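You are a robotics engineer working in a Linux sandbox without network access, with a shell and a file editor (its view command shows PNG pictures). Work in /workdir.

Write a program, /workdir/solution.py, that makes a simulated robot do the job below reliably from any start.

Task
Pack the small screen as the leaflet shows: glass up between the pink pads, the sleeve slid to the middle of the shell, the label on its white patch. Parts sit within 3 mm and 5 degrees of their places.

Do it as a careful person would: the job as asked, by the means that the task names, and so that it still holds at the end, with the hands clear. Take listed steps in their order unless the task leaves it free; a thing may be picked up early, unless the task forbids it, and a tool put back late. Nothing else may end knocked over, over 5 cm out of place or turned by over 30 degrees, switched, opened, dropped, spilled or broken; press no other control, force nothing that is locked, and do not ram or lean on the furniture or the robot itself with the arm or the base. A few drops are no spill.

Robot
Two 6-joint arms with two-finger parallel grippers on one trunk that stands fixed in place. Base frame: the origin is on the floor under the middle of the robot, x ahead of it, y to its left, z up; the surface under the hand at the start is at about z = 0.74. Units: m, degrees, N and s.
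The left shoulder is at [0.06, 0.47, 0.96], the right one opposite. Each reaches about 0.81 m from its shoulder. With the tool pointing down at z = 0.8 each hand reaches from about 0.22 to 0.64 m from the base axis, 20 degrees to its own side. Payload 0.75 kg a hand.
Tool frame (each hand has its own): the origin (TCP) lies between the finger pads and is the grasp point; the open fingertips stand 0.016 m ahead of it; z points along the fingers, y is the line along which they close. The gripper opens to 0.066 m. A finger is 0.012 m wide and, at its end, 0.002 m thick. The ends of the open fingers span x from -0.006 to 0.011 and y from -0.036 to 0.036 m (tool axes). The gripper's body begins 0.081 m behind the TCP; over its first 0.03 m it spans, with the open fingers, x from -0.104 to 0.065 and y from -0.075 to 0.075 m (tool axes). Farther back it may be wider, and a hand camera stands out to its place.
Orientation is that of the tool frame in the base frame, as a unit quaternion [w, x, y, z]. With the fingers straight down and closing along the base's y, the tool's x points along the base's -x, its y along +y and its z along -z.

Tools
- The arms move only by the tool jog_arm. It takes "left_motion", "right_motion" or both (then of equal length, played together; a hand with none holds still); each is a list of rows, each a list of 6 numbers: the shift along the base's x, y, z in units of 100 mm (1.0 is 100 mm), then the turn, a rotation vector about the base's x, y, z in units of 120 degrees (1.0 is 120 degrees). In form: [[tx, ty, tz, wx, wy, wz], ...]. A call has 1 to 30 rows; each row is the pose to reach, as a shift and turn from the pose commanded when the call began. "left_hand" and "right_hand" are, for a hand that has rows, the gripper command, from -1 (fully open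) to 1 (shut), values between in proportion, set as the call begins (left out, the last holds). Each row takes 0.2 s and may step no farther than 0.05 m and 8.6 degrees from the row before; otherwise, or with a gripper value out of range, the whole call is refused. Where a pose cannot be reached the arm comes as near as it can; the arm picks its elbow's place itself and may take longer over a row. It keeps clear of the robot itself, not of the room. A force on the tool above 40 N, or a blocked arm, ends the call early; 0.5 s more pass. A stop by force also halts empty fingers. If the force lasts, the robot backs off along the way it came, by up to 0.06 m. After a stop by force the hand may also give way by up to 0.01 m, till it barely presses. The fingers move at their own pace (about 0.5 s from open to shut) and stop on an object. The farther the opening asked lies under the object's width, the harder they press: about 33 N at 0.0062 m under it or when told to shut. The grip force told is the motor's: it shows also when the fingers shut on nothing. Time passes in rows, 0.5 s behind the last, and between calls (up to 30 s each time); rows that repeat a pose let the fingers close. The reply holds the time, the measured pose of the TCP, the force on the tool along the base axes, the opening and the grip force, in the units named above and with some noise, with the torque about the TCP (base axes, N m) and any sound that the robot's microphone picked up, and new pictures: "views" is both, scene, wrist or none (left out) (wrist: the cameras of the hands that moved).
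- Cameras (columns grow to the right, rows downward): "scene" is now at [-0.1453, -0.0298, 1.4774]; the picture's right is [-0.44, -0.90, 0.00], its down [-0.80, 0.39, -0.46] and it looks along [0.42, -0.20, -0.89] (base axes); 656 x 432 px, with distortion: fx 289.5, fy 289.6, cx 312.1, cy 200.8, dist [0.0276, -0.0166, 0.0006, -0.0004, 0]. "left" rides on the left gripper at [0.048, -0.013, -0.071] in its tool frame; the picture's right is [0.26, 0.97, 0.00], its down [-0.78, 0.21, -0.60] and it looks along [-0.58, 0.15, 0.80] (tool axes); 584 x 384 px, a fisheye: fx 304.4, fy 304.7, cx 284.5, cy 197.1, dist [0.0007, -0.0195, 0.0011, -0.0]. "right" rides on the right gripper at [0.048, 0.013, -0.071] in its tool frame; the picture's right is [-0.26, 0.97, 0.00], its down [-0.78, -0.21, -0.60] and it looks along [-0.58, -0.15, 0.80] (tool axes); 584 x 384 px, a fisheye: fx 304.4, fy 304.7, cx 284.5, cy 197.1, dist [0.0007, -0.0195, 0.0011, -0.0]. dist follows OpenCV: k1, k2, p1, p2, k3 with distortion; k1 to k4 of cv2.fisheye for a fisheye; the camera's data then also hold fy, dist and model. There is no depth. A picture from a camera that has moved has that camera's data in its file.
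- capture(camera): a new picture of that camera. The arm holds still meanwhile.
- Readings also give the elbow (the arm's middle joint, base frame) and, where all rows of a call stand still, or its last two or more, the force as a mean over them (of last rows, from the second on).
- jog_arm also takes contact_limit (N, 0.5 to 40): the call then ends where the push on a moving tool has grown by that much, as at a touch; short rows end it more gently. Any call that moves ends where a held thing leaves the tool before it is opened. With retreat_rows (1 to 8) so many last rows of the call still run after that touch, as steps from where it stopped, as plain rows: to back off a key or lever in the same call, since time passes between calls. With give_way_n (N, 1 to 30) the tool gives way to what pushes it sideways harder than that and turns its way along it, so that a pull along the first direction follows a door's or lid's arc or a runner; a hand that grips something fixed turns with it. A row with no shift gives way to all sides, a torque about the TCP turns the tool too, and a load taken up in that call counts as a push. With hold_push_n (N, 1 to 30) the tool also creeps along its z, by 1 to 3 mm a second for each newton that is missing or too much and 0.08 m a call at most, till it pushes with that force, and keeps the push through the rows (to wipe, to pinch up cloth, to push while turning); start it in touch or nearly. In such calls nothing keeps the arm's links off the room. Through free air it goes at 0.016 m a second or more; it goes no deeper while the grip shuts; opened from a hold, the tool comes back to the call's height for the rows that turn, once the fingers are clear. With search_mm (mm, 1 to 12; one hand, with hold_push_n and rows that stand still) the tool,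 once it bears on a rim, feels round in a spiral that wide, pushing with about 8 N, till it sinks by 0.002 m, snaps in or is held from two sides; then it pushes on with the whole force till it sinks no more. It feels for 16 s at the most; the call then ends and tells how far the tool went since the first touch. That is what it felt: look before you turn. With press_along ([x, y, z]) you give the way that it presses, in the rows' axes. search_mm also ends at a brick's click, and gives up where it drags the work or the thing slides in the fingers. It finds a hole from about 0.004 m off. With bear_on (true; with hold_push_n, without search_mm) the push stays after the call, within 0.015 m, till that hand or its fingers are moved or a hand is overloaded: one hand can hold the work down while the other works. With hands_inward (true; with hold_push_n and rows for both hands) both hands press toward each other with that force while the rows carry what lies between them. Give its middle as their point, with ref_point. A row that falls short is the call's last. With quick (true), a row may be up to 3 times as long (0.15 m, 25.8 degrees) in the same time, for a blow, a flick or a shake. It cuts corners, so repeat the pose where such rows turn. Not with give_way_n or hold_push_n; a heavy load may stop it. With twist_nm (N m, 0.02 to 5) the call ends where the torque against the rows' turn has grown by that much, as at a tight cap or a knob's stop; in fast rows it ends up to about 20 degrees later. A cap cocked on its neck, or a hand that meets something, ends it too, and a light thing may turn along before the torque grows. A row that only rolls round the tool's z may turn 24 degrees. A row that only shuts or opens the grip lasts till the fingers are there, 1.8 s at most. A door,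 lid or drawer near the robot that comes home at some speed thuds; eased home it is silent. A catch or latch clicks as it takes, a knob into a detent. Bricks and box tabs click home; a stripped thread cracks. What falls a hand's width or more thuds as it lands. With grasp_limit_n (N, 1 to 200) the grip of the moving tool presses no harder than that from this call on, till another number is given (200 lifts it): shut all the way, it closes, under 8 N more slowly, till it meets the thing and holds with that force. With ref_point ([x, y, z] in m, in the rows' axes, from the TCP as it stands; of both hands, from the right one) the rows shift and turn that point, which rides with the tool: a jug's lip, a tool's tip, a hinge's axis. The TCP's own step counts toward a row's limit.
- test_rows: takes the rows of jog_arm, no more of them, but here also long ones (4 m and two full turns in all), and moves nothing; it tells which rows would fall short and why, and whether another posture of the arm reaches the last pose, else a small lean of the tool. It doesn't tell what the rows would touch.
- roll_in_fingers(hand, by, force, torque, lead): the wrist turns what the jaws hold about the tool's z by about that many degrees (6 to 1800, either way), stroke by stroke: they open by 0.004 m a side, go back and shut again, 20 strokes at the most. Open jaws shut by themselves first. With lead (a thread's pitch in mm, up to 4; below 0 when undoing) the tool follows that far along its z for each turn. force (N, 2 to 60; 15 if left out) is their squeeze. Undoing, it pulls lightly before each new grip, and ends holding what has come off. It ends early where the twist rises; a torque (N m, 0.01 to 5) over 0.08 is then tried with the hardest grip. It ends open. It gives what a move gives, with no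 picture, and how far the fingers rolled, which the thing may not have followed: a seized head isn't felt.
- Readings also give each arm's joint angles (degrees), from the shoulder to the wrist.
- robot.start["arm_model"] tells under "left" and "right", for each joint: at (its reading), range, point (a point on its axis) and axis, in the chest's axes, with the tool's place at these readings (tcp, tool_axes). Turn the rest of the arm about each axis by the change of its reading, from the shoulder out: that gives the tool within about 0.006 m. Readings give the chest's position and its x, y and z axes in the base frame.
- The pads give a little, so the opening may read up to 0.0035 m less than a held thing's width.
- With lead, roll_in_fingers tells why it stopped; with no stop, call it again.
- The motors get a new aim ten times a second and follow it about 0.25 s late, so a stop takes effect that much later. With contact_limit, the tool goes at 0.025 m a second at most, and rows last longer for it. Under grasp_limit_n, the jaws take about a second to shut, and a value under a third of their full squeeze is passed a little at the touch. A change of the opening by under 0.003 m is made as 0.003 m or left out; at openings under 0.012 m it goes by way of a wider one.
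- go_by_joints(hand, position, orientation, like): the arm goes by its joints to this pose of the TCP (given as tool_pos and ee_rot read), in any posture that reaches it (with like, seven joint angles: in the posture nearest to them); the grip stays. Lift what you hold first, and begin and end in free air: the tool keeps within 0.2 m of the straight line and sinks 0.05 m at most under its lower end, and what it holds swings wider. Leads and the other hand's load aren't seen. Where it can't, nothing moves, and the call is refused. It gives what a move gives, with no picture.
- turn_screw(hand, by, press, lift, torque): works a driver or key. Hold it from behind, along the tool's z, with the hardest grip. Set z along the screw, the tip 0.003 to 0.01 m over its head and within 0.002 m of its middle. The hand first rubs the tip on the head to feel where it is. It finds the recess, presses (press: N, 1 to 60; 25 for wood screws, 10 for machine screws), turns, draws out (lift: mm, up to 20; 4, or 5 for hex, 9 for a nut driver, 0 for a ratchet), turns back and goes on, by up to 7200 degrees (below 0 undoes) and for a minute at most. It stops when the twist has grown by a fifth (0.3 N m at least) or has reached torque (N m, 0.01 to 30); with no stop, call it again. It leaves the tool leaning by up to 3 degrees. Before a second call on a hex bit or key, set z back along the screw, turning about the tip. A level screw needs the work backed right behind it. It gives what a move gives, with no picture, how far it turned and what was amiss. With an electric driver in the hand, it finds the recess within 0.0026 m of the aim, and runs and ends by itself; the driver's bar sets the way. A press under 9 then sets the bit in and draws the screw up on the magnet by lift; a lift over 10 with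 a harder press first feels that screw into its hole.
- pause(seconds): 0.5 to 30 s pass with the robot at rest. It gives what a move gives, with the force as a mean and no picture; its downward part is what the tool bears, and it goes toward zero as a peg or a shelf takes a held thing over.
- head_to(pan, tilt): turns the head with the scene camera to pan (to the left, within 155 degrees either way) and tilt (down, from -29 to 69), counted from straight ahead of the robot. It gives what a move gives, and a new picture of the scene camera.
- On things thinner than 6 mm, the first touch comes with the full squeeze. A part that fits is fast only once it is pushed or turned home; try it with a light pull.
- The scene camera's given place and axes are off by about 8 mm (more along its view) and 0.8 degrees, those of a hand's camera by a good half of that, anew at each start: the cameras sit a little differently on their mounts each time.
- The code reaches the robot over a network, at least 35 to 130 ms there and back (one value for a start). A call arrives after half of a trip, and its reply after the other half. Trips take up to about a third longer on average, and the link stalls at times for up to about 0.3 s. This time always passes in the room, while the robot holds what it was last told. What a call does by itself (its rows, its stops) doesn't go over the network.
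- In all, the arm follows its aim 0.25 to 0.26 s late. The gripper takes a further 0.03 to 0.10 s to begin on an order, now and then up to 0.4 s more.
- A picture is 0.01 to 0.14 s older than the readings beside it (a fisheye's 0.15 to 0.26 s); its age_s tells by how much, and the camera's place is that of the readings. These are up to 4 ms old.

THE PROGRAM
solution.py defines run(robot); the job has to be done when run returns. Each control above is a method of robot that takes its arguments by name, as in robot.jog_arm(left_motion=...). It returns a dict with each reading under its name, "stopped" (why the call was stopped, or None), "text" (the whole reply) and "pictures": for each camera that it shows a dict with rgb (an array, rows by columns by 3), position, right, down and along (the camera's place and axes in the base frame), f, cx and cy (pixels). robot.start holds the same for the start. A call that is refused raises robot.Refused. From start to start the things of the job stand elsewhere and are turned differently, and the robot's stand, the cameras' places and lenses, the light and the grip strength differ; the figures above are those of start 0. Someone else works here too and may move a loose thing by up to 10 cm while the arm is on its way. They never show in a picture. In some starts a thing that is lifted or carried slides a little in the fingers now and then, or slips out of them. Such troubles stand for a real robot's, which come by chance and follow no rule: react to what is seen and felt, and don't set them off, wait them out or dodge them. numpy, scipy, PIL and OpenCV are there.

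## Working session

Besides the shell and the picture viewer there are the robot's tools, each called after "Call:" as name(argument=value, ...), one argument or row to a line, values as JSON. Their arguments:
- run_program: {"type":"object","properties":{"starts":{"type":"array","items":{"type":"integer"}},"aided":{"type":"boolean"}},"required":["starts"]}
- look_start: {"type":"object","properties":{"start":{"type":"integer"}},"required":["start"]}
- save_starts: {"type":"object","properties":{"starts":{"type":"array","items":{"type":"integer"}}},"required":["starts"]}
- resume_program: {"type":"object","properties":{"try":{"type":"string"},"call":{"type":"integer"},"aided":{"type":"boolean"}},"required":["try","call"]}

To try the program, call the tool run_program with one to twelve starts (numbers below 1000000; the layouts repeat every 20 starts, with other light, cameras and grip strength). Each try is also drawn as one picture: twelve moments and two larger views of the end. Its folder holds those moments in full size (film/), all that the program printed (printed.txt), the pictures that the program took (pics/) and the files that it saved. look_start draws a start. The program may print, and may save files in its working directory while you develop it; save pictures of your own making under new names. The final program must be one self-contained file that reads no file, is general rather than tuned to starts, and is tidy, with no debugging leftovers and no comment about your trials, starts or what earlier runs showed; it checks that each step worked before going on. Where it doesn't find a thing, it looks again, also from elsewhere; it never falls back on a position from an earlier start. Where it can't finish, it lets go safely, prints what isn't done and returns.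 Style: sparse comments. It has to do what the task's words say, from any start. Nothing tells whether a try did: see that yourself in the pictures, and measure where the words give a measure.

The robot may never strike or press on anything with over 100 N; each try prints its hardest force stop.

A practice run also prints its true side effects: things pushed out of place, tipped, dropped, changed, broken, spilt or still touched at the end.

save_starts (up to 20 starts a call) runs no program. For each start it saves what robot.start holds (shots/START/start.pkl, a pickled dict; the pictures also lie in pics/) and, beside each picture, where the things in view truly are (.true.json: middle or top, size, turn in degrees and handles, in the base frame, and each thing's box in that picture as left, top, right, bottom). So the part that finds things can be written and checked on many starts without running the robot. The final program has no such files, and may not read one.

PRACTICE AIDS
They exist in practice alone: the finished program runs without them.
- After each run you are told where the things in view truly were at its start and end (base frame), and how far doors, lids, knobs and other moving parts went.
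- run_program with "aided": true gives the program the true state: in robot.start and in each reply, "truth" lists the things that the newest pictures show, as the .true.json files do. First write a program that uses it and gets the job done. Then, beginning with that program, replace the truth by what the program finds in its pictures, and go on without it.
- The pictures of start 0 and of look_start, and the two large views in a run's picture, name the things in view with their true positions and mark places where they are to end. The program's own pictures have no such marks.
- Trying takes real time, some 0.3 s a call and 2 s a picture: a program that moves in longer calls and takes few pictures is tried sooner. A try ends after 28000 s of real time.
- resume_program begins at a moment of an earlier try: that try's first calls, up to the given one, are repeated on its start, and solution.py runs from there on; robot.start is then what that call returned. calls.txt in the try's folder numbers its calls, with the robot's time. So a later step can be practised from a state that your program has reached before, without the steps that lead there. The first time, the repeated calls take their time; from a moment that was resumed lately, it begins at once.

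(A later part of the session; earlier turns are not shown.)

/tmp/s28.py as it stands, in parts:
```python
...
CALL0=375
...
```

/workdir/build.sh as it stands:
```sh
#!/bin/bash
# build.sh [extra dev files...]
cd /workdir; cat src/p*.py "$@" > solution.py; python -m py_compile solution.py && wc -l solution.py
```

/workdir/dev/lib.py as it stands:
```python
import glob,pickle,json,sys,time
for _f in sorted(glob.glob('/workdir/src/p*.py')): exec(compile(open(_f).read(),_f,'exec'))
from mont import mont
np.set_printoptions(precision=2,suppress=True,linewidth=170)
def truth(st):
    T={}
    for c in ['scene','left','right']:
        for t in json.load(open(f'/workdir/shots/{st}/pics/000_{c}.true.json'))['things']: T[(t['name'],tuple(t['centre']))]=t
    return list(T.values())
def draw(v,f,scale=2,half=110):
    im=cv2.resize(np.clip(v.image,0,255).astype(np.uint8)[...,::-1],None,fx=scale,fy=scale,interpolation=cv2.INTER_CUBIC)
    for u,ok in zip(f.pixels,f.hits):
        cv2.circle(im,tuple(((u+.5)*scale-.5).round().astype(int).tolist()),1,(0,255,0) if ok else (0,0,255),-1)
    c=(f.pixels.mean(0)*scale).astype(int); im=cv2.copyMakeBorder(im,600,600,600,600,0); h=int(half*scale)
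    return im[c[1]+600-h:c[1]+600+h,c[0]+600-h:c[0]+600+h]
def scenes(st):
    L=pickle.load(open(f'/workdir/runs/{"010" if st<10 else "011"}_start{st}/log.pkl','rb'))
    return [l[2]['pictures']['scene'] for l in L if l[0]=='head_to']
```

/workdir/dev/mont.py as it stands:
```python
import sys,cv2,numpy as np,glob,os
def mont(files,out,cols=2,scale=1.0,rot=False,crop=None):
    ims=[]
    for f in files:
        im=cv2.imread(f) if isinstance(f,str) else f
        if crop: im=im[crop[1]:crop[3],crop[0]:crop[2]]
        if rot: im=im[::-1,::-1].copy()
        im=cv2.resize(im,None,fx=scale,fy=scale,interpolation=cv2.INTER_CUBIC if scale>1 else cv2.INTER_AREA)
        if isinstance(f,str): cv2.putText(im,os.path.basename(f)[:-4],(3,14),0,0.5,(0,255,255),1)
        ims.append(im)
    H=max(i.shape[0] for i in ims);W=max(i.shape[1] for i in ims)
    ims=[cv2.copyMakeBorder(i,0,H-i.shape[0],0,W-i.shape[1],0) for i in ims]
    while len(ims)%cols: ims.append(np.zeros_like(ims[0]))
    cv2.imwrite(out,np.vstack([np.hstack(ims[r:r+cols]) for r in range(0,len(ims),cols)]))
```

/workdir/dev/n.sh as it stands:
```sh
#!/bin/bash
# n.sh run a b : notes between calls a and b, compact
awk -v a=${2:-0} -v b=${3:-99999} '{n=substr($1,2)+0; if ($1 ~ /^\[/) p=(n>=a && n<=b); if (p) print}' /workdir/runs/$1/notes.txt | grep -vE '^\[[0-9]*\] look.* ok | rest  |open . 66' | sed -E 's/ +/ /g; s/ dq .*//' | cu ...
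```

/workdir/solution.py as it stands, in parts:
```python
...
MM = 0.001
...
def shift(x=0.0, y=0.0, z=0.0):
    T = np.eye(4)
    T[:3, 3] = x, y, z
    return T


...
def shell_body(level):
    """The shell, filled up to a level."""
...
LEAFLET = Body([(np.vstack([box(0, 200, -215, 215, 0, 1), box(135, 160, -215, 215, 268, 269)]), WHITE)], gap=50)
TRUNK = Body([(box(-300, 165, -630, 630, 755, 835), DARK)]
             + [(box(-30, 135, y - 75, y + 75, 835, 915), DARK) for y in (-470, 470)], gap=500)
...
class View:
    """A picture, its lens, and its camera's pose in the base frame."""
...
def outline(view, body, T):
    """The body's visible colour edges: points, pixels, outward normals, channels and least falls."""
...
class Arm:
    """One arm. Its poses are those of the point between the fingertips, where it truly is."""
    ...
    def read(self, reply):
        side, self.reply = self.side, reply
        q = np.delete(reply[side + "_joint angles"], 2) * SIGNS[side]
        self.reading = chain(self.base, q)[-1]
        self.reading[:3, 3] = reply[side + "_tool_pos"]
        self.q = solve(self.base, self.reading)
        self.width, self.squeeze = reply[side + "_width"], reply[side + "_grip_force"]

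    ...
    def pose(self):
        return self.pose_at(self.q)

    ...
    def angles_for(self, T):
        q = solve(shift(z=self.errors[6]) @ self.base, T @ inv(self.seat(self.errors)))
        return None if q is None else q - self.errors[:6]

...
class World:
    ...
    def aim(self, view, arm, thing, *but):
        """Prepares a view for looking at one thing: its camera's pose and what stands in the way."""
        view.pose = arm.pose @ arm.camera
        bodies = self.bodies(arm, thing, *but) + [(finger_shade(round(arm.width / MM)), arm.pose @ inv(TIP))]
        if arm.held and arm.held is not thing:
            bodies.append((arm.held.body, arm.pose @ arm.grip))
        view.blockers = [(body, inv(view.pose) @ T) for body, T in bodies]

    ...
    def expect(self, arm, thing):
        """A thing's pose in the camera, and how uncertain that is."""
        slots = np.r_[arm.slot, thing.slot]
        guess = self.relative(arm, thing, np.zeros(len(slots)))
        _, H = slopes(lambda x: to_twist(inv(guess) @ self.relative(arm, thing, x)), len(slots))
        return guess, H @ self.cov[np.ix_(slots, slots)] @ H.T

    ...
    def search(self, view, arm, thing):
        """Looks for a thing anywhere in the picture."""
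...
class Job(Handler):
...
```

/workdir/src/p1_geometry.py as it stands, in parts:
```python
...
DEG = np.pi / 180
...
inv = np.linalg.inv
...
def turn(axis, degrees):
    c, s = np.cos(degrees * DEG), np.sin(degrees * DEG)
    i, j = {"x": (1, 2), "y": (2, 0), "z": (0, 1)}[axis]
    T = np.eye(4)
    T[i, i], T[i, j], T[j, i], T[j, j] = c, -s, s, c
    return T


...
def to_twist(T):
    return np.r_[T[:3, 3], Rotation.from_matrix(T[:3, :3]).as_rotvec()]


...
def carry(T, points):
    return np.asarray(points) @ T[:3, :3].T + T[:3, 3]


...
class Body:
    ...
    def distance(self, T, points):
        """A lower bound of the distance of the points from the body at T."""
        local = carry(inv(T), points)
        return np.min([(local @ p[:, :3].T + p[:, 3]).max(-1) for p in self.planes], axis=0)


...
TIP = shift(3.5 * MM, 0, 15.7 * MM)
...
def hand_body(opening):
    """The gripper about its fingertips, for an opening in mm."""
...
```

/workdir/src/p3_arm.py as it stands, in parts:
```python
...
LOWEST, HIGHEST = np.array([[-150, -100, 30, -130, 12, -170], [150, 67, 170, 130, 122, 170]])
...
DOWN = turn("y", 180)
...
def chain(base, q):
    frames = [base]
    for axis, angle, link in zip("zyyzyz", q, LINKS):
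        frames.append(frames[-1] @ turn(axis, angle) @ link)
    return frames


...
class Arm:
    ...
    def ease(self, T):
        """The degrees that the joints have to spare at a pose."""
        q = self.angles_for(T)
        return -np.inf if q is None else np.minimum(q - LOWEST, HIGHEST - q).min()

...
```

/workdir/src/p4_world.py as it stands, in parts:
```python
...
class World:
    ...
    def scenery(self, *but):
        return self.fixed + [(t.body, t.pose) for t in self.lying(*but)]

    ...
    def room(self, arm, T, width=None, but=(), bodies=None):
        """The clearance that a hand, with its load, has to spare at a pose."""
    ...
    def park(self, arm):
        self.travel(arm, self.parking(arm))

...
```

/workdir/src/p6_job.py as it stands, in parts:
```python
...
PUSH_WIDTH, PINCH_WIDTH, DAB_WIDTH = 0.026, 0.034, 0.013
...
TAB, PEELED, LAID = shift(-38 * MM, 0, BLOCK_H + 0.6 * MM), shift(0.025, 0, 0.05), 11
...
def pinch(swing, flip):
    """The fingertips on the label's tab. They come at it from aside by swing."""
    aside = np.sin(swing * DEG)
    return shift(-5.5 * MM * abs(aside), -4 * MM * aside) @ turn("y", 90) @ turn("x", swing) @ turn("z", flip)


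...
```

Call:
run_program(
  starts=[20,24,26,31],
)

```text
start 20: the program ran to its end; ended at 365 s after 237 calls; force stops 0; side effects: none; picture: runs/037_start20/film.png
truly, at the start (base frame, m): moulded screen shell middle [0.388, -0.142, 0.747], turned -178.0 degrees; foam pad middle [0.439, 0.03, 0.756], turned 17.0 degrees; small phone screen middle [0.41, 0.121, 0.756], turned 17.0 degrees; foam pad middle [0.382, 0.212, 0.756], turned 17.0 degrees; card sleeve middle [0.432, -0.275, 0.749], turned -21.0 degrees; sleeve label middle [0.295, -0.397, 0.785], turned 20.0 degrees; label block middle [0.32, -0.388, 0.762], turned -70.0 degrees; ribbed pad rest middle [0.41, 0.121, 0.747], turned -73.0 degrees; sleeve leaflet middle [0.68, -0.004, 0.873], turned -80.0 degrees
truly, at the end (base frame, m): moulded screen shell middle [0.302, 0.013, 0.747], turned 117.0 degrees; foam pad middle [0.302, 0.013, 0.744], turned -63.0 degrees; small phone screen middle [0.305, 0.026, 0.756], turned -46.0 degrees; foam pad middle [0.382, 0.212, 0.756], turned 17.0 degrees; card sleeve middle [0.432, -0.275, 0.749], turned -21.0 degrees; sleeve label middle [0.295, -0.397, 0.785], turned 20.0 degrees; label block middle [0.32, -0.388, 0.762], turned -70.0 degrees; ribbed pad rest middle [0.41, 0.121, 0.747], turned -73.0 degrees
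TROUBLE the left arm was stopped: stopped in row 15 (left hand): the held thing left the tool; the commanded pose is now the measured one
TROUBLE the shell is not where it was
TROUBLE the left arm was stopped: stopped in row 7 (left hand): the held thing left the tool; the commanded pose is now the measured one
TROUBLE the shell is not where it was
TROUBLE the left arm was stopped: stopped in row 5 (left hand): the held thing left the tool; the commanded pose is now the measured one
TROUBLE the shell is not where it was
Stopped: the shell is not where it was. Not done: laying the screen in, laying the second pad in, sliding the sleeve on, bringing the label to its patch, laying the label down, pressing the label on, checking the sleeve, checking the label.

start 24: the program ran to its end; ended at 471 s after 297 calls; force stops 0; side effects: none; picture: runs/037_start24/film.png
truly, at the start (base frame, m): moulded screen shell middle [0.437, -0.071, 0.747], turned -48.0 degrees; foam pad middle [0.436, 0.07, 0.756], turned 12.0 degrees; small phone screen middle [0.416, 0.163, 0.756], turned 12.0 degrees; foam pad middle [0.395, 0.255, 0.756], turned 12.0 degrees; card sleeve middle [0.284, -0.12, 0.749], turned -118.0 degrees; sleeve label middle [0.31, -0.373, 0.785], turned -10.0 degrees; label block middle [0.337, -0.377, 0.762], turned -100.0 degrees; ribbed pad rest middle [0.416, 0.163, 0.747], turned -78.0 degrees; sleeve leaflet middle [0.672, -0.158, 0.873], turned -77.0 degrees
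truly, at the end (base frame, m): moulded screen shell middle [0.3, 0.039, 0.747], turned 119.0 degrees; foam pad middle [0.299, 0.04, 0.744], turned -61.0 degrees; small phone screen middle [0.417, 0.161, 0.756], turned 12.0 degrees; foam pad middle [0.395, 0.255, 0.756], turned 12.0 degrees; card sleeve middle [0.284, -0.12, 0.749], turned -118.0 degrees; sleeve label middle [0.31, -0.373, 0.785], turned -10.0 degrees; label block middle [0.337, -0.377, 0.762], turned -100.0 degrees; ribbed pad rest middle [0.416, 0.163, 0.747], turned -78.0 degrees
TROUBLE the shell is not where it was
TROUBLE the shell is not where it was
TROUBLE the shell is not where it was
TROUBLE the shell is not where it was
TROUBLE the shell is not where it was
TROUBLE the shell is not where it was
Stopped: the shell is not where it was. Not done: laying the screen in, laying the second pad in, sliding the sleeve on, bringing the label to its patch, laying the label down, pressing the label on, checking the sleeve, checking the label.

start 26: the program ran to its end; ended at 549 s after 255 calls; force stops 0; side effects: none; picture: runs/037_start26/film.png
truly, at the start (base frame, m): moulded screen shell middle [0.348, -0.098, 0.747], turned 144.0 degrees; foam pad middle [0.326, 0.077, 0.756], turned -14.0 degrees; small phone screen middle [0.349, 0.17, 0.756], turned -14.0 degrees; foam pad middle [0.372, 0.262, 0.756], turned -14.0 degrees; card sleeve middle [0.454, -0.276, 0.749], turned -82.0 degrees; sleeve label middle [0.307, -0.394, 0.785], turned 1.0 degrees; label block middle [0.334, -0.393, 0.762], turned -89.0 degrees; ribbed pad rest middle [0.349, 0.17, 0.747], turned -104.0 degrees; sleeve leaflet middle [0.614, -0.058, 0.873], turned -92.0 degrees
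truly, at the end (base frame, m): moulded screen shell middle [0.279, -0.058, 0.747], turned -67.0 degrees; foam pad middle [0.279, -0.058, 0.744], turned 113.0 degrees; small phone screen middle [0.278, -0.057, 0.748], turned 113.0 degrees; foam pad middle [0.278, -0.058, 0.751], turned 113.0 degrees; card sleeve middle [0.454, -0.276, 0.749], turned -82.0 degrees; sleeve label middle [0.307, -0.394, 0.785], turned 1.0 degrees; label block middle [0.334, -0.393, 0.762], turned -89.0 degrees; ribbed pad rest middle [0.349, 0.17, 0.747], turned -104.0 degrees
TROUBLE there is no room to slide the sleeve and label it
TROUBLE there is no room to slide the sleeve and label it
TROUBLE there is no room to slide the sleeve and label it
TROUBLE there is no room to slide the sleeve and label it
TROUBLE there is no room to slide the sleeve and label it
TROUBLE there is no room to slide the sleeve and label it
Stopped: there is no room to slide the sleeve and label it. Not done: sliding the sleeve on, bringing the label to its patch, laying the label down, pressing the label on, checking the sleeve, checking the label.

start 31: the program ran to its end; ended at 553 s after 286 calls; force stops 0; side effects: none; picture: runs/037_start31/film.png
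truly, at the start (base frame, m): moulded screen shell middle [0.34, -0.211, 0.747], turned -145.0 degrees; foam pad middle [0.323, 0.018, 0.756], turned -14.0 degrees; small phone screen middle [0.347, 0.11, 0.756], turned -14.0 degrees; foam pad middle [0.37, 0.202, 0.756], turned -14.0 degrees; card sleeve middle [0.48, -0.356, 0.749], turned 124.0 degrees; sleeve label middle [0.331, -0.468, 0.785], turned -11.0 degrees; ribbed pad rest middle [0.347, 0.11, 0.747], turned -104.0 degrees; sleeve leaflet middle [0.586, -0.07, 0.873], turned -89.0 degrees; label block middle [0.357, -0.473, 0.762], turned -101.0 degrees
truly, at the end (base frame, m): moulded screen shell middle [0.263, -0.112, 0.747], turned -72.0 degrees; foam pad middle [0.328, 0.017, 0.756], turned -14.0 degrees; small phone screen middle [0.347, 0.11, 0.756], turned -14.0 degrees; foam pad middle [0.37, 0.202, 0.756], turned -14.0 degrees; card sleeve middle [0.48, -0.356, 0.749], turned 124.0 degrees; sleeve label middle [0.331, -0.468, 0.785], turned -11.0 degrees; label block middle [0.357, -0.473, 0.762], turned -101.0 degrees; ribbed pad rest middle [0.347, 0.11, 0.747], turned -104.0 degrees
TROUBLE the left arm was stopped: out of reach
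TROUBLE the left arm was stopped: out of reach
TROUBLE the left arm was stopped: out of reach
TROUBLE the left arm was stopped: out of reach
TROUBLE the left arm was stopped: out of reach
TROUBLE the left arm was stopped: out of reach
Stopped: the left arm was stopped: out of reach. Not done: laying the first pad in, laying the screen in, laying the second pad in, sliding the sleeve on, bringing the label to its patch, laying the label down, pressing the label on, checking the sleeve, checking the label.
```

```bash
cd /workdir; dev/n.sh 037_start24 150 215 | grep -vE 'settle|open|sink'; echo; dev/n.sh 037_start20 135 200 | grep -vE 'settle|open|sink'
```

```text
[151] l screen q 0.96 n 477 d 209 chi 0.0 inn (0.0 0.4 -0.8 | -0.1 0.4 0.0) (419.2 155.9 753.2 | 0.0 0.7 11.4)
[153] l screen q 0.95 n 357 d 139 chi 1.4 inn (-0.2 -0.2 0.1 | -0.1 -0.4 0.1) (419.1 155.9 753.3 | -0.1 0.5 11.4)
[156] l screen q 0.92 n 327 d 115 chi 2.8 inn (-0.1 -0.4 -0.1 | 0.0 -0.2 -0.0) (419.0 155.8 753.3 | -0.1 0.4 11.4)
[166] load screen q 0.90 n 232 inn (-0.6 0.1 0.4 | 0.1 0.1 0.1) grip (-1.4 -0.1 -1.6 | 179.6 -0.2 180.0)
[168] load screen q 0.97 n 231 inn (-0.1 -0.0 0.1 | 0.1 -0.0 0.1) grip (-1.3 -0.0 -1.7 | 179.8 -0.2 179.9)
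[168] l sleeve q 1.00 n 46 d 216 chi 1.0 inn (-0.2 0.4 0.9 | 0.5 0.9 -1.0) (280.0 -123.7 740.0 | -0.0 0.0 60.8)
[168] look left ['shell', 'screen'] MISSING q 1.00 n 28 (274.1 24.0 767.5 | 179.5 4.8 118.4)
[168] TROUBLE the shell is not where it was
[170] load screen q 0.92 n 234 inn (0.0 0.1 -0.0 | -0.3 0.0 -0.0) grip (-1.3 -0.1 -1.7 | 179.5 -0.2 179.9)
[184] l sleeve q 1.00 n 61 d 251 chi 0.5 inn (-0.1 -0.8 -0.5 | -0.4 -0.1 0.1) (280.0 -123.8 740.0 | -0.0 0.0 60.8)
[184] l shell q 0.94 n 94 d 207 chi 1.6 inn (-0.2 -0.5 1.3 | -1.1 0.2 0.1) (298.3 34.8 740.1 | -0.0 0.0 -61.7)
[186] l screen q 0.95 n 477 d 209 chi 0.1 inn (0.1 0.4 -0.1 | -0.5 -0.2 -0.1) (418.5 156.5 753.1 | -0.1 0.4 11.4)
[188] l screen q 0.94 n 357 d 139 chi 0.4 inn (-0.0 -0.2 0.0 | 0.1 -0.1 0.1) (418.4 156.4 753.2 | -0.0 0.3 11.4)
[191] l screen q 0.92 n 336 d 116 chi 0.7 inn (-0.2 -0.0 0.1 | -0.0 -0.1 0.0) (418.4 156.4 753.3 | -0.1 0.2 11.4)
[198] load screen q 0.90 n 235 inn (0.7 0.1 0.4 | -0.2 -0.0 -0.1) grip (-2.0 -0.1 -2.1 | 179.6 0.0 -179.9)
[201] load screen q 0.97 n 234 inn (-0.0 -0.0 -0.0 | 0.2 -0.0 0.0) grip (-2.0 -0.0 -2.1 | 179.8 -0.0 -179.9)
[201] l sleeve q 1.00 n 46 d 215 chi 1.1 inn (-0.3 0.3 1.0 | 0.7 1.0 -1.0) (280.0 -123.7 740.0 | -0.0 0.0 60.8)
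[201] look left ['shell', 'screen'] MISSING q 1.00 n 27 (274.5 23.5 766.3 | 179.5 5.2 118.4)
[201] TROUBLE the shell is not where it was
[203] load screen q 0.92 n 236 inn (0.0 0.0 0.0 | -0.3 0.0 -0.0) grip (-2.0 -0.1 -2.1 | 179.5 0.0 -179.9)
[214] l sleeve q 1.00 n 60 d 249 chi 0.4 inn (0.1 -0.6 -0.2 | -0.4 -0.1 0.2) (280.0 -123.7 740.0 | -0.0 0.0 60.8)
[214] l shell q 0.94 n 93 d 205 chi 1.9 inn (-0.4 -0.3 1.1 | -0.3 -0.1 -0.2) (298.3 34.8 740.1 | -0.0 0.0 -61.7)

[136] l shell q 0.71 n 55 d 160 chi 0.9 inn (0.5 -0.2 -1.6 | -3.3 -2.9 -0.2) (301.5 13.7 740.0 | -0.0 -0.0 -63.1)
[136] seat screen share 0.30 0.18/12 1.00/12 1.00/12 0.00/12 1.00/12 0.11/9
[138] l screen q 0.96 n 340 d 226 chi 4.2 inn (-2.6 32.3 -14.5 | 1.6 3.7 12.3) (319.2 38.5 753.1 | -0.1 -0.4 -39.2)
[140] l screen q 0.86 n 338 d 131 chi 2.0 inn (-0.1 -0.5 0.7 | 0.3 0.7 0.2) (318.8 38.2 753.7 | -0.2 0.2 -39.0)
[142] l screen q 0.93 n 302 d 109 chi 0.4 inn (0.1 0.1 0.0 | 0.3 0.1 0.0) (318.8 38.2 753.7 | -0.1 0.3 -39.0)
[150] load screen q 0.90 n 220 inn (0.2 -0.0 0.8 | 0.1 -0.1 0.1) grip (-1.7 0.0 -2.9 | -180.0 -0.2 179.8)
[152] load screen q 0.97 n 222 inn (-0.0 -0.0 -0.0 | -0.1 -0.0 -0.1) grip (-1.7 0.0 -2.9 | 179.9 -0.2 179.9)
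[152] look left ['shell', 'screen'] MISSING q 1.00 n 29 (275.5 3.6 763.8 | -179.9 4.6 117.1)
[152] TROUBLE the shell is not where it was
[154] TROUBLE the left arm was stopped: stopped in row 7 (left hand): the held thing left the tool; the commanded pose is now the measu
[158] l shell q 0.82 n 68 d 200 chi 1.2 inn (-0.2 0.1 -0.1 | -0.8 -1.0 -0.2) (301.4 13.8 740.0 | -0.0 -0.0 -63.1)
[160] l shell q 0.93 n 57 d 139 chi 0.4 inn (0.0 -0.0 0.1 | -0.4 0.1 0.0) (301.4 13.8 740.0 | -0.0 -0.0 -63.1)
[160] seat screen share 0.72 0.00/11 1.00/7 0.87/12 0.00/10 1.00/7 0.42/12
[162] l screen q 0.86 n 397 d 207 chi 3.0 inn (-6.2 -15.0 -13.6 | -0.2 0.7 -7.2) (305.4 27.7 753.5 | -0.6 0.2 -46.0)
[164] l shell q 0.98 n 45 d 145 chi 0.5 inn (-0.3 0.1 0.2 | -0.1 0.1 -0.0) (301.4 13.9 740.0 | -0.0 -0.0 -63.1)
[164] l screen q 0.89 n 340 d 130 chi 2.2 inn (-0.0 -0.5 0.3 | 0.8 0.2 0.1) (305.5 27.4 753.9 | -0.3 0.4 -46.0)
[166] l shell q 1.00 n 38 d 122 chi 0.5 inn (-0.2 -0.0 -0.1 | -0.1 -0.2 -0.2) (301.7 13.9 740.0 | -0.0 -0.0 -63.1)
[166] l screen q 0.88 n 281 d 107 chi 1.0 inn (0.2 -0.1 -0.2 | 0.4 -0.1 -0.1) (305.6 27.5 753.8 | -0.1 0.4 -46.0)
[174] load screen q 0.93 n 225 inn (0.2 -0.0 0.9 | 0.3 0.0 -0.0) grip (-2.4 0.0 -2.1 | -179.9 -0.4 180.0)
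[176] load screen q 0.97 n 227 inn (0.0 0.0 -0.0 | -0.2 -0.0 -0.1) grip (-2.4 0.0 -2.1 | 179.9 -0.4 -180.0)
[176] look left ['shell', 'screen'] MISSING q 1.00 n 29 (276.1 3.9 764.1 | -180.0 4.5 117.0)
[176] TROUBLE the shell is not where it was
[178] load screen q 0.94 n 225 inn (-0.0 0.0 0.0 | 0.1 0.0 0.0) grip (-2.4 0.0 -2.1 | 180.0 -0.4 -180.0)
[185] l screen q 0.96 n 313 d 191 chi 0.1 inn (0.2 0.2 -0.8 | -0.4 -0.9 -0.0) (306.0 26.7 753.6 | -0.4 0.1 -45.9)
[185] l shell q 0.88 n 69 d 200 chi 3.4 inn (-0.2 0.3 0.4 | -0.6 -0.3 -0.2) (301.9 14.1 740.0 | -0.0 -0.0 -63.1)
[187] l screen q 0.93 n 289 d 130 chi 0.4 inn (-0.1 -0.1 0.3 | 0.2 0.1 0.1) (305.7 26.5 753.8 | -0.2 0.2 -45.8)
[187] l shell q 0.96 n 52 d 139 chi 0.8 inn (0.0 -0.1 0.2 | -0.7 -0.1 -0.1) (301.9 14.1 740.0 | -0.0 -0.0 -63.1)
[187] seat screen share 0.73 0.00/10 1.00/7 0.74/12 0.06/10 1.00/7 0.39/12
[189] l screen q 0.91 n 393 d 201 chi 1.2 inn (-0.0 0.3 -0.3 | -0.0 -0.1 -0.2) (305.8 26.6 753.6 | -0.2 0.2 -45.9)
[191] l shell q 0.98 n 47 d 145 chi 1.7 inn (-0.3 0.3 0.2 | -0.1 0.0 -0.1) (301.9 14.2 740.0 | -0.0 -0.0 -63.2)
[191] l screen q 0.88 n 341 d 131 chi 2.8 inn (0.0 -0.4 0.3 | 0.3 0.4 0.1) (305.6 26.5 753.9 | -0.3 0.4 -45.9)
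[193] l shell q 0.97 n 39 d 123 chi 2.7 inn (-0.6 0.2 0.1 | -0.2 -0.2 -0.2) (301.9 14.2 740.0 | -0.0 -0.0 -63.2)
[193] l screen q 0.88 n 298 d 108 chi 0.6 inn (0.0 -0.1 -0.1 | 0.3 -0.1 -0.1) (305.6 26.5 754.0 | -0.2 0.4 -45.9)
```

```bash
cd /workdir; dev/n.sh 037_start20 108 135 | grep -vE 'sink'; dev/n.sh 037_start20 143 154 | grep -E 'open|settle|sink'; cd dev; python show.py 037_start24 168 s=1.1 o=b c=1; python show.py 037_start20 152 s=1.1 o=c c=1; python - <<'EOF'
import cv2,numpy as np
cv2.imwrite('/workdir/v/a.png',np.hstack([cv2.imread('/workdir/v/b.png'),cv2.imread('/workdir/v/c.png')]))
EOF
```

```text
[111] l first pad q 0.98 n 87 d 133 chi 0.3 inn (-0.2 0.4 -2.6 | -0.6 1.7 -0.3) (300.7 13.7 741.4 | -0.5 -1.2 -63.3)
[111] l shell q 0.97 n 89 d 134 chi 3.9 inn (-5.7 -0.3 0.4 | -0.1 0.0 -0.1) (301.6 13.4 740.0 | 0.0 -0.0 -63.1)
[111] seat first pad share 1.00 1.00/10 1.00/12 1.00/12 1.00/12 1.00/12 1.00/12
[113] l shell q 0.88 n 104 d 201 chi 1.0 inn (0.2 -0.2 0.6 | -0.6 -0.1 -0.0) (301.6 13.5 740.0 | 0.0 -0.0 -63.1)
[115] l screen q 0.90 n 445 d 197 chi 0.5 inn (-3.7 -10.8 3.6 | 0.1 0.4 -0.6) (409.8 121.1 753.5 | 0.1 0.4 17.4)
[117] l screen q 0.93 n 353 d 131 chi 0.3 inn (-0.0 0.0 0.1 | -0.0 -0.1 0.1) (409.8 121.2 753.5 | 0.1 0.3 17.5)
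[119] l screen q 0.89 n 306 d 109 chi 0.6 inn (-0.0 -0.2 0.1 | -0.1 0.0 0.1) (409.7 121.2 753.6 | -0.0 0.3 17.5)
[120] settle l 0 off (-1.2 -1.0 -1.8 | 0.2 -0.2 0.2)
[123] open l 0.0 -> 48.4 f 8.8 moved [0.66 0.42 0.52]
[125] load screen q 0.89 n 226 inn (1.0 0.0 0.7 | 0.1 -0.1 0.3) grip (-3.0 -0.0 -2.2 | -180.0 -0.1 179.7)
[127] TROUBLE the left arm was stopped: stopped in row 15 (left hand): the held thing left the tool; the commanded pose is now the meas
[131] l shell q 0.67 n 54 d 200 chi 0.9 inn (-0.1 0.3 0.1 | -0.3 -0.1 -0.2) (301.6 13.7 740.0 | 0.0 -0.0 -63.1)
[134] look left ['shell'] MISSING q 0.87 n 23 (284.2 12.7 791.8 | -179.7 0.0 179.7)
[144] settle l 1 off (-1.3 -0.2 -0.7 | 0.3 -0.3 0.0)
[146] sink l 2 off -0.2 moved (0.1 0.8 3.9 | -0.1 0.1 0.1)
[148] open l 0.0 -> 48.4 f 9.3 moved [-0.17 0.94 0.63]
[168]
[152]
```

View /workdir/v/a.png

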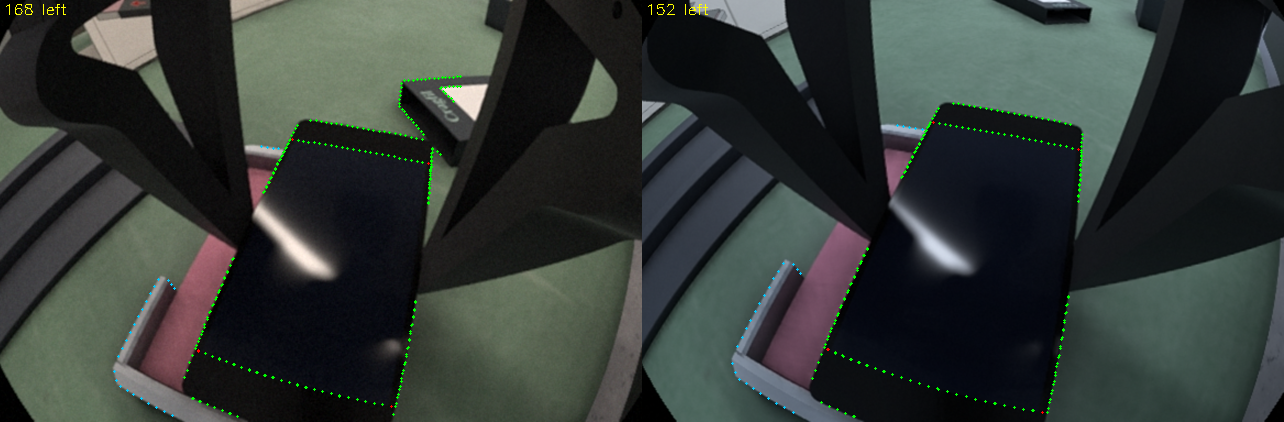

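```bash
cd /workdir/dev; cat > w1.py <<'EOF'
from lib import *
def load(run,call):
    d='/workdir/runs/'+run; S=pickle.load(open(d+'/snaps.pkl','rb')); ST=pickle.loads(S[call])
    L=[l for l in pickle.load(open(d+'/log.pkl','rb')) if l[0] not in('dev','fit')]
    import re; m=re.search(r'^CALL0=(\d+)',open(d+'/solution.py').read(),re.M); L=[('x',{},{})]*(int(m[1]) if m else 0)+L
    def init(s,robot,side): vars(s).update(ST['arms'][side]); s.robot=robot
    Arm.__init__=init; w=Job(None); T=list(w.things.values())
    for t,dd in zip(T,ST['things']): vars(t).update(dd)
    vars(w).update(ST['rest']); w.parts=[T[i] for i in ST['parts']]
    w.fixed=list(zip((TRUNK,LEAFLET),ST['fixed'])); w.shell.body=shell_body(w.level)
    for a in w.arms:
        if a.held: a.held=[t for t in T if t.name==a.held][0]
    w.last_view=View(list(L[call][2]['pictures'].values())[0])
    return w,L
def note(*a): print(*a)
def sv(T): return '(%.1f %.1f %.1f | %.1f %.1f %.1f)' % (*T[:3, 3] * 1000, *Rotation.from_matrix(T[:3, :3]).as_euler('xyz', degrees=True))
import lib; lib.note=note; lib.sv=sv
EOF
cat > w2.py <<'EOF'
from w1 import *
w,L=load('037_start24',168); a=w.left; P=a.pose@shift(y=-0.028*np.sign(a.mount[1,3])); v=w.last_view
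for dz in (0,0.01,0.02):
  o=[]
  for y in (-60,-45,-35,-28,-20,0,20,28,35,45,60):
    a.q=a.angles_for(shift(z=dz)@P@shift(y=y*MM*np.sign(a.mount[1,3]))); w.aim(v,a,w.shell)
    o.append('%d:%d'%(y,len(outline(v,w.shell.body,w.expect(a,w.shell)[0])[0])))
  print(dz,*o)
EOF
python w2.py; cd ..; grep -h "l shell" runs/02[5-9]*/notes.txt | head -0; for r in $(ls runs | grep -E '^0(2[6-9]|30)'); do grep -B2 -h "look left \['shell', 'screen'\]" runs/$r/notes.txt | grep -h " shell  " | cut -c1-50 | head -1; done
```

```text
0 -60:17 -45:10 -35:10 -28:9 -20:10 0:9 20:25 28:28 35:32 45:34 60:45
0.01 -60:19 -45:10 -35:8 -28:9 -20:9 0:8 20:23 28:27 35:29 45:33 60:40
0.02 -60:14 -45:8 -35:9 -28:9 -20:9 0:0 20:18 28:24 35:26 45:30 60:39
[194]     l shell      q 0.90 n  41 d 126 chi   0.
[181]     l shell      q 0.83 n  47 d 140 chi   0.
```

```bash
cd /workdir; dev/n.sh 037_start31 40 112 | grep -vE 'sink|open|settle' | cut -c1-125; grep -n "out of reach" -m2 runs/037_start31/calls.txt | cut -c1-400; cd dev; python - <<'EOF'
import pickle
L=[l for l in pickle.load(open('/workdir/runs/037_start31/log.pkl','rb')) if l[0] not in('dev','fit')]
for i,l in enumerate(L):
    if 'out of reach' in l[2].get('text',''): print(i,l[2]['text'][:420],l[2]['left_joint angles']); break
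EOF
```

```text
[48] load shell q 0.92 n 120 inn (1.1 0.4 0.8 | 0.1 -0.8 0.6) grip (-25.1 -0.1 4.3 | -179.8 -1.0 179.2)
[50] load shell q 0.96 n 112 inn (0.0 -0.0 -0.0 | -0.2 0.0 -0.0) grip (-25.1 -0.1 4.3 | -180.0 -0.9 179.2)
[58] r shell q 0.89 n 135 d 139 chi 1.5 inn (-0.8 1.2 -0.2 | -0.3 0.3 -0.2) (260.0 -108.9 740.0 | -0.0 0.0 108.9)
[62] l shell q 0.91 n 70 d 247 chi 8.0 inn (-2.1 -2.4 -2.8 | 0.5 -0.6 0.0) (261.8 -110.2 740.0 | -0.0 -0.0 108.5)
[62] l first pad q 1.00 n 197 d 215 chi 0.5 inn (3.7 1.5 4.7 | 0.5 -0.4 -2.0) (321.1 21.8 754.6 | 0.4 -0.3 166.0)
[66] l first pad q 1.00 n 137 d 147 chi 0.7 inn (-0.4 -0.4 -0.4 | -0.2 -0.1 0.0) (321.1 22.4 754.2 | 0.2 -0.3 166.0)
[69] l first pad q 1.00 n 139 d 126 chi 1.2 inn (0.2 0.0 -0.6 | 0.1 -0.0 0.1) (321.1 22.6 754.1 | 0.1 -0.3 166.1)
[78] load first pad q 1.00 n 118 inn (-0.7 0.0 0.7 | 0.0 -0.2 0.0) grip (-1.6 -0.0 -2.8 | 179.9 9.8 180.0)
[83] TROUBLE the left arm was stopped: out of reach
[88] load first pad q 1.00 n 118 inn (-0.4 0.0 -3.2 | -0.1 1.2 0.0) grip (-1.2 -0.1 0.3 | 179.8 11.0 179.9)
[95] l first pad q 1.00 n 148 d 229 chi 0.4 inn (-0.7 -1.2 -1.0 | -0.1 0.1 0.1) (321.4 22.7 754.0 | -0.1 -0.3 166.1)
[95] l shell q 0.98 n 172 d 219 chi 3.2 inn (1.1 0.1 1.0 | 0.0 -0.9 -0.1) (261.8 -109.2 740.0 | -0.0 -0.0 108.5)
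[97] l shell q 0.96 n 72 d 247 chi 4.2 inn (-0.6 -0.3 -1.5 | 0.4 -0.6 0.0) (262.0 -109.4 740.0 | -0.0 -0.0 108.5)
[97] l first pad q 1.00 n 197 d 218 chi 9.2 inn (1.3 -0.7 1.0 | 0.3 0.1 -0.2) (321.5 22.4 753.6 | -0.0 0.2 166.0)
[101] l first pad q 1.00 n 139 d 147 chi 2.1 inn (0.5 0.0 0.2 | 0.2 -0.6 -0.0) (321.2 22.6 754.1 | 0.1 -0.1 166.0)
[104] l first pad q 1.00 n 139 d 126 chi 0.6 inn (0.2 -0.1 -0.3 | 0.0 -0.1 -0.0) (321.2 22.7 754.1 | 0.1 -0.2 166.0)
82 t: 148.9
left_tool_pos: [0.2338, -0.1234, 0.7945]
left_ee_rot: [0.099, 0.552, 0.821, -0.106]
left_ft_force: [0.8, -2.0, 1.5]
left_torque: [0.08, 0.03, -0.04]
left_width: 0.0464
left_grip_force: 1.0
left_joint angles: [73.0, 54.5, 0.0, 54.9, 2.8, 54.2, 3.8]
left_elbow: [0.1421, 0.2027, 1.0859]
left hand out of reach, approached as far as the arm can: row 2 (row 2: the arm would meet the robot's body; short by 0.006 m  [73.0, 54.5, 0.0, 54.9, 2.8, 54.2, 3.8]
```

```bash
cd /workdir/dev; cat > w2.py <<'EOF'
from w1 import *
w,L=load('037_start31',69); a=w.left
print(L[82][2]['text'][380:900])
for n in (80,81,82,83):
    a.read(L[n][2]); h=hand_body(46); pts=carry(a.pose,np.vstack([h.points,h.corners])); d=TRUNK.distance(np.eye(4),pts)
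    print(n,L[n][0],sv(a.pose),a.q,'trunk',d.min().round(3),pts[d.argmin()].round(3),[F[:3,3].round(3) for F in chain(a.base,a.q)[2:6]])
EOF
python w2.py; grep -l "meet the robot" ../runs/*/printed.txt ../runs/*/notes.txt 2>/dev/null | head; grep -l test_rows *.py
```

```text
meet the robot's body; short by 0.006 m and 0.0 degrees)
right_tool_pos: [0.3349, -0.4824, 0.9915]
right_ee_rot: [-0.003, -0.005, 0.999, -0.044]
right_ft_force: [-0.3, 0.7, 1.0]
right_torque: [0.0, -0.01, 0.03]
right_width: 0.066
right_grip_force: 0.1
right_joint angles: [1.0, -13.9, 0.0, 118.4, -5.1, 76.1, 1.6]
right_elbow: [0.0461, -0.47, 1.266]
left joints allow a turn about the tool's z of: [0.0, -110.0]
chest position: [0.0001, 0.0, 0.9601]
chest axes: [[1.0, 0.0, 0.0], [0.0, 1.0, 0.0], [0.0, 0.0, 1.0]]
head p
80 jog_arm (265.1 -69.9 791.4 | 176.1 6.3 66.4) [-68.18  50.18  58.87  -5.38  62.14  44.11] trunk 0.04 [ 0.2  -0.01  0.88] [array([0.16, 0.22, 1.11]), array([0.23, 0.04, 1.04]), array([ 0.27, -0.04,  1.01]), array([ 0.26, -0.06,  0.91])]
81 jog_arm (236.1 -117.0 791.1 | 179.8 14.7 108.6) [-72.88  53.03  54.26  -2.8   56.6   -3.69] trunk 0.012 [ 0.18 -0.1   0.84] [array([0.14, 0.21, 1.09]), array([0.2 , 0.02, 1.03]), array([ 0.23, -0.07,  1.  ]), array([ 0.23, -0.1 ,  0.9 ])]
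82 jog_arm (235.6 -118.1 773.5 | 179.9 15.0 108.6) [-72.95  54.54  54.88  -2.82  54.18  -3.74] trunk 0.009 [ 0.17 -0.09  0.84] [array([0.14, 0.2 , 1.09]), array([0.2 , 0.02, 1.02]), array([ 0.23, -0.07,  0.99]), array([ 0.23, -0.1 ,  0.89])]
83 go_by_joints (235.3 -117.6 773.3 | 179.9 14.9 108.6) [-72.96  54.49  55.    -2.82  54.21  -3.75] trunk 0.009 [ 0.17 -0.09  0.84] [array([0.14, 0.2 , 1.09]), array([0.2 , 0.02, 1.02]), array([ 0.23, -0.07,  0.99]), array([ 0.23, -0.1 ,  0.89])]
../runs/005_start0/printed.txt
```

```bash
cd /workdir/dev; grep -m1 TROUBLE ../runs/037_start26/notes.txt; cat > w2.py <<'EOF'
from w1 import *
S=pickle.load(open('/workdir/runs/037_start26/snaps.pkl','rb')); n=max(S); w,L=load('037_start26',n); a=w.right
print(n,a.errors[:6],w.left.errors[:6],sv(w.block.pose),sv(w.shell.pose))
tab=w.block.pose@TAB; others=w.scenery(w.block,w.shell,w.sleeve)
for flip in (90,-90):
  print('flip',flip)
  for slope in range(40,81,10):
    o=[]
    for swing in (-65,-50,-35,-20,0,20,35,50,65):
        T=turn('y',slope)@pinch(swing,flip); th=(tab @ T, tab @ T @ shift(z=-0.04), tab @ PEELED @ T)
        e=[a.ease(x) for x in th]; r=[w.room(a,x,PINCH_WIDTH,bodies=others) for x in th]
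        q=a.angles_for(th[np.argmin(e)]); j=np.minimum(q-LOWEST,HIGHEST-q).argmin()+1 if q is not None else 0
        o.append('%4.0f j%d/%d r%3.0f/%d'%(max(min(e),-99),j,np.argmin(e),min(r)*1000,np.argmin(r)))
    print(slope,' |'.join(o))
EOF
python w2.py
```

```text
[209] TROUBLE there is no room to slide the sleeve and label it
250 [-0.76 -0.04  0.46  1.01  0.21 -2.71] [ 0.03 -0.32  0.09 -1.09 -0.46 -2.45] (331.5 -394.5 740.0 | -0.0 0.0 0.9) (279.2 -58.8 740.0 | -0.0 0.0 -67.4)
flip 90
40   25 j2/0 r-15/0 |  13 j3/1 r-21/1 |   1 j3/1 r-31/1 | -25 j4/0 r-31/1 | -14 j4/0 r-30/1 |  10 j3/1 r-31/1 |  22 j3/0 r-32/1 |  32 j6/2 r-28/1 |  25 j2/0 r -6/1
50   25 j3/0 r-18/0 |  15 j3/1 r-15/1 |   3 j3/1 r-15/1 | -18 j4/0 r-16/0 | -14 j4/0 r-16/0 |  12 j3/1 r-16/0 |  19 j6/2 r-16/1 |  17 j6/2 r-15/1 |  17 j6/2 r -3/1
60   27 j3/0 r-20/0 |  17 j3/0 r  1/1 |   8 j3/1 r -1/0 |   2 j4/0 r -1/0 |   0 j4/0 r -1/0 |  -3 j6/2 r -2/0 |   1 j6/2 r -2/0 |   3 j6/2 r -2/1 |   5 j6/2 r  3/1
70   29 j3/0 r-20/0 |  21 j3/0 r 14/1 |  14 j3/1 r 14/0 |   9 j5/0 r 13/0 |  -3 j5/0 r 14/0 |  -6 j6/0 r 12/0 | -13 j6/1 r 13/0 | -10 j6/2 r 12/0 |  -7 j6/2 r 12/0
80   31 j3/0 r-18/0 |  25 j3/0 r 20/0 |  20 j3/0 r 27/0 |  13 j5/0 r 27/0 |   8 j5/0 r 27/0 |  10 j6/0 r 26/0 |  -0 j6/0 r 26/0 |  -5 j6/0 r 25/1 |  -9 j6/0 r 16/0
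flip -90
40   23 j3/2 r -9/1 |  12 j3/1 r-25/1 |  -1 j3/1 r-30/1 | -31 j4/0 r-30/1 |  -9 j4/0 r-31/1 |  12 j3/1 r-31/1 |  23 j3/0 r-32/1 |  32 j2/0 r-24/1 |  24 j2/0 r-15/0
50   21 j6/2 r  1/1 |  13 j3/1 r-15/1 |   2 j3/1 r-15/1 | -23 j4/0 r-16/0 |  -9 j4/0 r-16/0 |  14 j3/1 r-17/0 |  25 j3/0 r-17/1 |  35 j2/0 r-16/1 |  26 j2/0 r-19/0
60    7 j6/2 r  3/1 |   3 j6/2 r  0/1 |  -5 j6/2 r -1/0 |  -3 j4/0 r -0/0 |   3 j5/2 r -1/0 |  18 j3/0 r -2/0 |  27 j3/0 r -2/0 |  37 j3/0 r -3/1 |  27 j2/0 r-20/0
70   -7 j6/2 r  3/1 |  -5 j6/2 r 14/1 |  -5 j6/1 r 13/0 | -12 j6/0 r 12/0 |  -2 j5/0 r 14/0 |  22 j3/0 r 12/0 |  30 j3/0 r 11/1 |  39 j2/0 r 12/1 |  28 j2/0 r-20/0
80   -8 j6/0 r  3/1 |  -5 j6/0 r 27/0 |   7 j6/0 r 27/0 |  12 j5/0 r 27/0 |   8 j5/0 r 27/0 |  27 j5/0 r 26/0 |  35 j3/0 r 26/0 |  39 j2/0 r 20/0 |  28 j2/0 r-18/0
```

```bash
cd /workdir; cat > dev/t2.py <<'EOF'

def run(robot):
    import pickle
    w=Job(robot); rng=np.random.default_rng(0); out=[]
    for a in w.arms: w.park(a)
    for k in range(500):
        a=w.arms[k%2]
        while True:
            p=np.array([rng.uniform(0.17,0.36),rng.uniform(-0.55,0.15)*(1 if a is w.right else 1) if a is w.right else rng.uniform(-0.25,0.35),rng.uniform(0.745,0.81)])
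            az=rng.uniform(-90,90); lean=rng.uniform(0,60)
            T=shift(*p)@turn('z',az)@turn('y',-lean)@turn('z',rng.uniform(-180,180))@DOWN
            if a.ease(T)<3 or a.ease(shift(0.05,0,0.05)@T)<1: continue
            h=hand_body(66); loc=np.vstack([h.points,h.corners]); pts=carry(T,loc); d=TRUNK.distance(np.eye(4),pts)
            if -0.015<d.min()<0.04 and pts[:,2].min()>0.742: break
        poses=[chain(a.base,a.angles_for(X))[-1] for X in (shift(0.05,0,0.05)@T,T)]
        rows=[[*(X - a.command)[:3, 3] * 10, *to_twist(X @ inv(a.command))[3:] / DEG / 120] for X in poses]
        r=robot.test_rows(**{a.side+'_motion':np.round(rows,5).tolist()})
        out.append((a.side,T,r['text']))
    pickle.dump(out,open('probe.pkl','wb'))
EOF
./build.sh dev/t2.py
```

```text
1718 solution.py
```

Call:
run_program(
  starts=[6],
)

```text
start 6: the program ran to its end; ended at 34 s after 504 calls; force stops 0; side effects: none; picture: runs/038_start6/film.png
truly, at the start (base frame, m): moulded screen shell middle [0.348, -0.098, 0.747], turned 144.0 degrees; foam pad middle [0.326, 0.077, 0.756], turned -14.0 degrees; small phone screen middle [0.349, 0.17, 0.756], turned -14.0 degrees; foam pad middle [0.372, 0.262, 0.756], turned -14.0 degrees; card sleeve middle [0.454, -0.276, 0.749], turned -82.0 degrees; sleeve label middle [0.307, -0.394, 0.785], turned 1.0 degrees; label block middle [0.334, -0.393, 0.762], turned -89.0 degrees; ribbed pad rest middle [0.349, 0.17, 0.747], turned -104.0 degrees; sleeve leaflet middle [0.614, -0.058, 0.873], turned -92.0 degrees
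truly, at the end (base frame, m): moulded screen shell middle [0.348, -0.098, 0.747], turned 144.0 degrees; foam pad middle [0.326, 0.077, 0.756], turned -14.0 degrees; small phone screen middle [0.349, 0.17, 0.756], turned -14.0 degrees; foam pad middle [0.372, 0.262, 0.756], turned -14.0 degrees; card sleeve middle [0.454, -0.276, 0.749], turned -82.0 degrees; sleeve label middle [0.307, -0.394, 0.785], turned 1.0 degrees; label block middle [0.334, -0.393, 0.762], turned -89.0 degrees; ribbed pad rest middle [0.349, 0.17, 0.747], turned -104.0 degrees
```

```bash
cd /workdir/dev; cat > w2.py <<'EOF'
from w1 import *
import re,collections
P=pickle.load(open('/workdir/runs/038_start6/probe.pkl','rb'))
C=collections.Counter(re.sub(r'[\d.]+','#',t)[:230] for s,T,t in P)
for k,v in C.most_common(7): print(v,k)
EOF
python w2.py
```

```text
236 every row is in reach
35 right hand would fall short: row #, # (row #: joint # at its end (# is at the shoulder); short by # m and # degrees; another posture of the arm reaches the last pose)
26 left hand would fall short: row #, # (row #: joint # at its end (# is at the shoulder); short by # m and # degrees; another posture of the arm reaches the last pose)
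24 right hand would fall short: row # (row #: the arm would meet the robot's body; short by # m and # degrees; no clear posture reaches the last pose from here; it does with the tool turned by [-#, #, -#] degrees about the base axes)
23 left hand would fall short: row # (row #: the arm would meet the robot's body; short by # m and # degrees; no clear posture reaches the last pose from here; it does with the tool turned by [-#, #, -#] degrees about the base axes)
22 left hand would fall short: row # (row #: the arm would meet the robot's body; short by # m and # degrees; no clear posture reaches the last pose from here)
18 left hand would fall short: row # (row #: the arm would meet the robot's body; short by # m and # degrees; no clear posture reaches the last pose from here; it does with the tool turned by [-#, #, #] degrees about the base axes)
```

```bash
cd /workdir/dev; cat > w2.py <<'EOF'
from w1 import *
import re,collections
from scipy.optimize import minimize
P=pickle.load(open('/workdir/runs/038_start6/probe.pkl','rb'))
h=hand_body(66); loc=np.vstack([h.points,h.corners]); D=[]
for s,T,t in P:
    if 'joint' in t: continue
    pts=carry(T,loc); d=TRUNK.distance(np.eye(4),pts); bad='body' in t
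    D.append((d.min(),bad,pts[d.argmin()],loc[d.argmin()]+TIP[:3,3],s,T))
d=np.array([x[0] for x in D]); b=np.array([x[1] for x in D])
for lo in range(-15,40,5):
    m=(d>=lo*MM)&(d<(lo+5)*MM); print(lo,m.sum(),b[m].sum())
print('bad far'); 
for x in sorted([x for x in D if x[1]],key=lambda x:-x[0])[:12]: print('%.0f'%(x[0]*1000),x[4],(x[2]*1000).round(),(x[3]*1000).round())
print('good near')
for x in sorted([x for x in D if not x[1]],key=lambda x:x[0])[:22]: print('%.0f'%(x[0]*1000),x[4],(x[2]*1000).round(),(x[3]*1000).round())
EOF
python w2.py
```

```text
-15 53 52
-10 40 39
-5 34 26
0 46 26
5 36 11
10 42 1
15 28 0
20 24 0
25 26 0
30 34 0
35 29 0
bad far
11 right [ 146. -506.  897.] [-110.  -25. -132.]
8 left [173.  92. 837.] [-25. -59. -41.]
7 left [171. 153. 842.] [ 30. -59. -62.]
7 left [172. 329. 833.] [-25. -59. -52.]
7 left [172. 354. 840.] [-25. -59. -52.]
6 right [ 170. -288.  841.] [-25. -59. -36.]
6 left [171.   6. 838.] [ 20.  49. -25.]
6 right [171.  33. 837.] [ 30. -59. -52.]
6 right [ 171. -309.  834.] [-25.  59. -52.]
5 left [162.  10. 840.] [ 30. -59. -36.]
5 left [170. 176. 836.] [ -23.  -76. -102.]
5 right [ 170. -237.  838.] [ 30.  59. -52.]
good near
-11 left [154. -63. 824.] [ 65.  27. -69.]
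-7 left [158. 167. 802.] [-110.   25. -132.]
-4 right [135. -40. 831.] [-110.   25.  -93.]
-4 left [161. 263. 827.] [ 65. -27. -62.]
-3 left [162. 125. 824.] [ 65.  27. -90.]
-2 right [163.  22. 823.] [ 65. -27. -90.]
-2 right [ 133. -402.  912.] [  28.  -32. -218.]
-1 left [164. -29. 827.] [ 65.  27. -69.]
-1 left [118. 201. 834.] [-110.  -25.  -93.]
-1 right [ 164. -279.  834.] [ 65.  27. -62.]
0 right [163.  21. 835.] [-110.   25. -100.]
2 right [ 165. -242.  837.] [ 65.  27. -69.]
2 left [ 160. -138.  837.] [ 65.  27. -83.]
2 left [166. -83. 837.] [ 65.  27. -62.]
2 left [134. 178. 837.] [-110.   25.  -93.]
2 left [166.   6. 837.] [-23. -76. -76.]
3 right [ 166. -409.  838.] [ 65.   7. -62.]
3 right [168. -52. 835.] [ 65.  27. -62.]
3 left [129.  89. 838.] [-110.  -25.  -93.]
3 right [ 138. -107.  838.] [-110.  -25.  -93.]
3 right [168. -39. 832.] [ 23. -76. -83.]
4 right [169. 114. 835.] [ 65.  27. -62.]
```

```bash
cd /workdir/dev; cat > w2.py <<'EOF'
from w1 import *
import re
def L_(run): return [l for l in pickle.load(open('/workdir/runs/'+run+'/log.pkl','rb')) if l[0] not in('dev','fit')]
L=L_('037_start20')
for i in [*range(121,129),*range(147,156),*range(171,181),*range(197,206)]:
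    n,k,r=L[i]; print(i,n[:5],len(k.get('left_motion',[])),r['t'],np.round(r['left_tool_pos'],3),r['left_width'],r['left_grip_force'],(r.get('stopped') or '')[:60],re.findall(r'sound.*',r['text']))
EOF
python w2.py; grep -c "left the tool" ../runs/*/notes.txt | grep -v ':0'
```

```text
121 jog_a 4 184.8 [0.41 0.12 0.77] 0.066 0.1  []
122 jog_a 1 186.2 [0.41 0.12 0.77] 0.0488 2.1  []
123 pause 0 188.9 [0.41 0.12 0.77] 0.0484 8.8  []
124 jog_a 5 190.5 [0.41 0.12 0.78] 0.0484 8.0  []
../runs/019_start12/notes.txt:1
../runs/022_start2/notes.txt:1
../runs/023_start12/notes.txt:1
../runs/027_start2/notes.txt:6
../runs/027_start4/notes.txt:6
../runs/037_start20/notes.txt:3Traceback (most recent call last):
  File "/workdir/dev/w2.py", line 6, in <module>
    n,k,r=L[i]; print(i,n[:5],len(k.get('left_motion',[])),r['t'],np.round(r['left_tool_pos'],3),r['left_width'],r['left_grip_force'],(r.get('stopped') or '')[:60],re.findall(r'sound.*',r['text']))
                                                           ~^^^^^
KeyError: 't'
```

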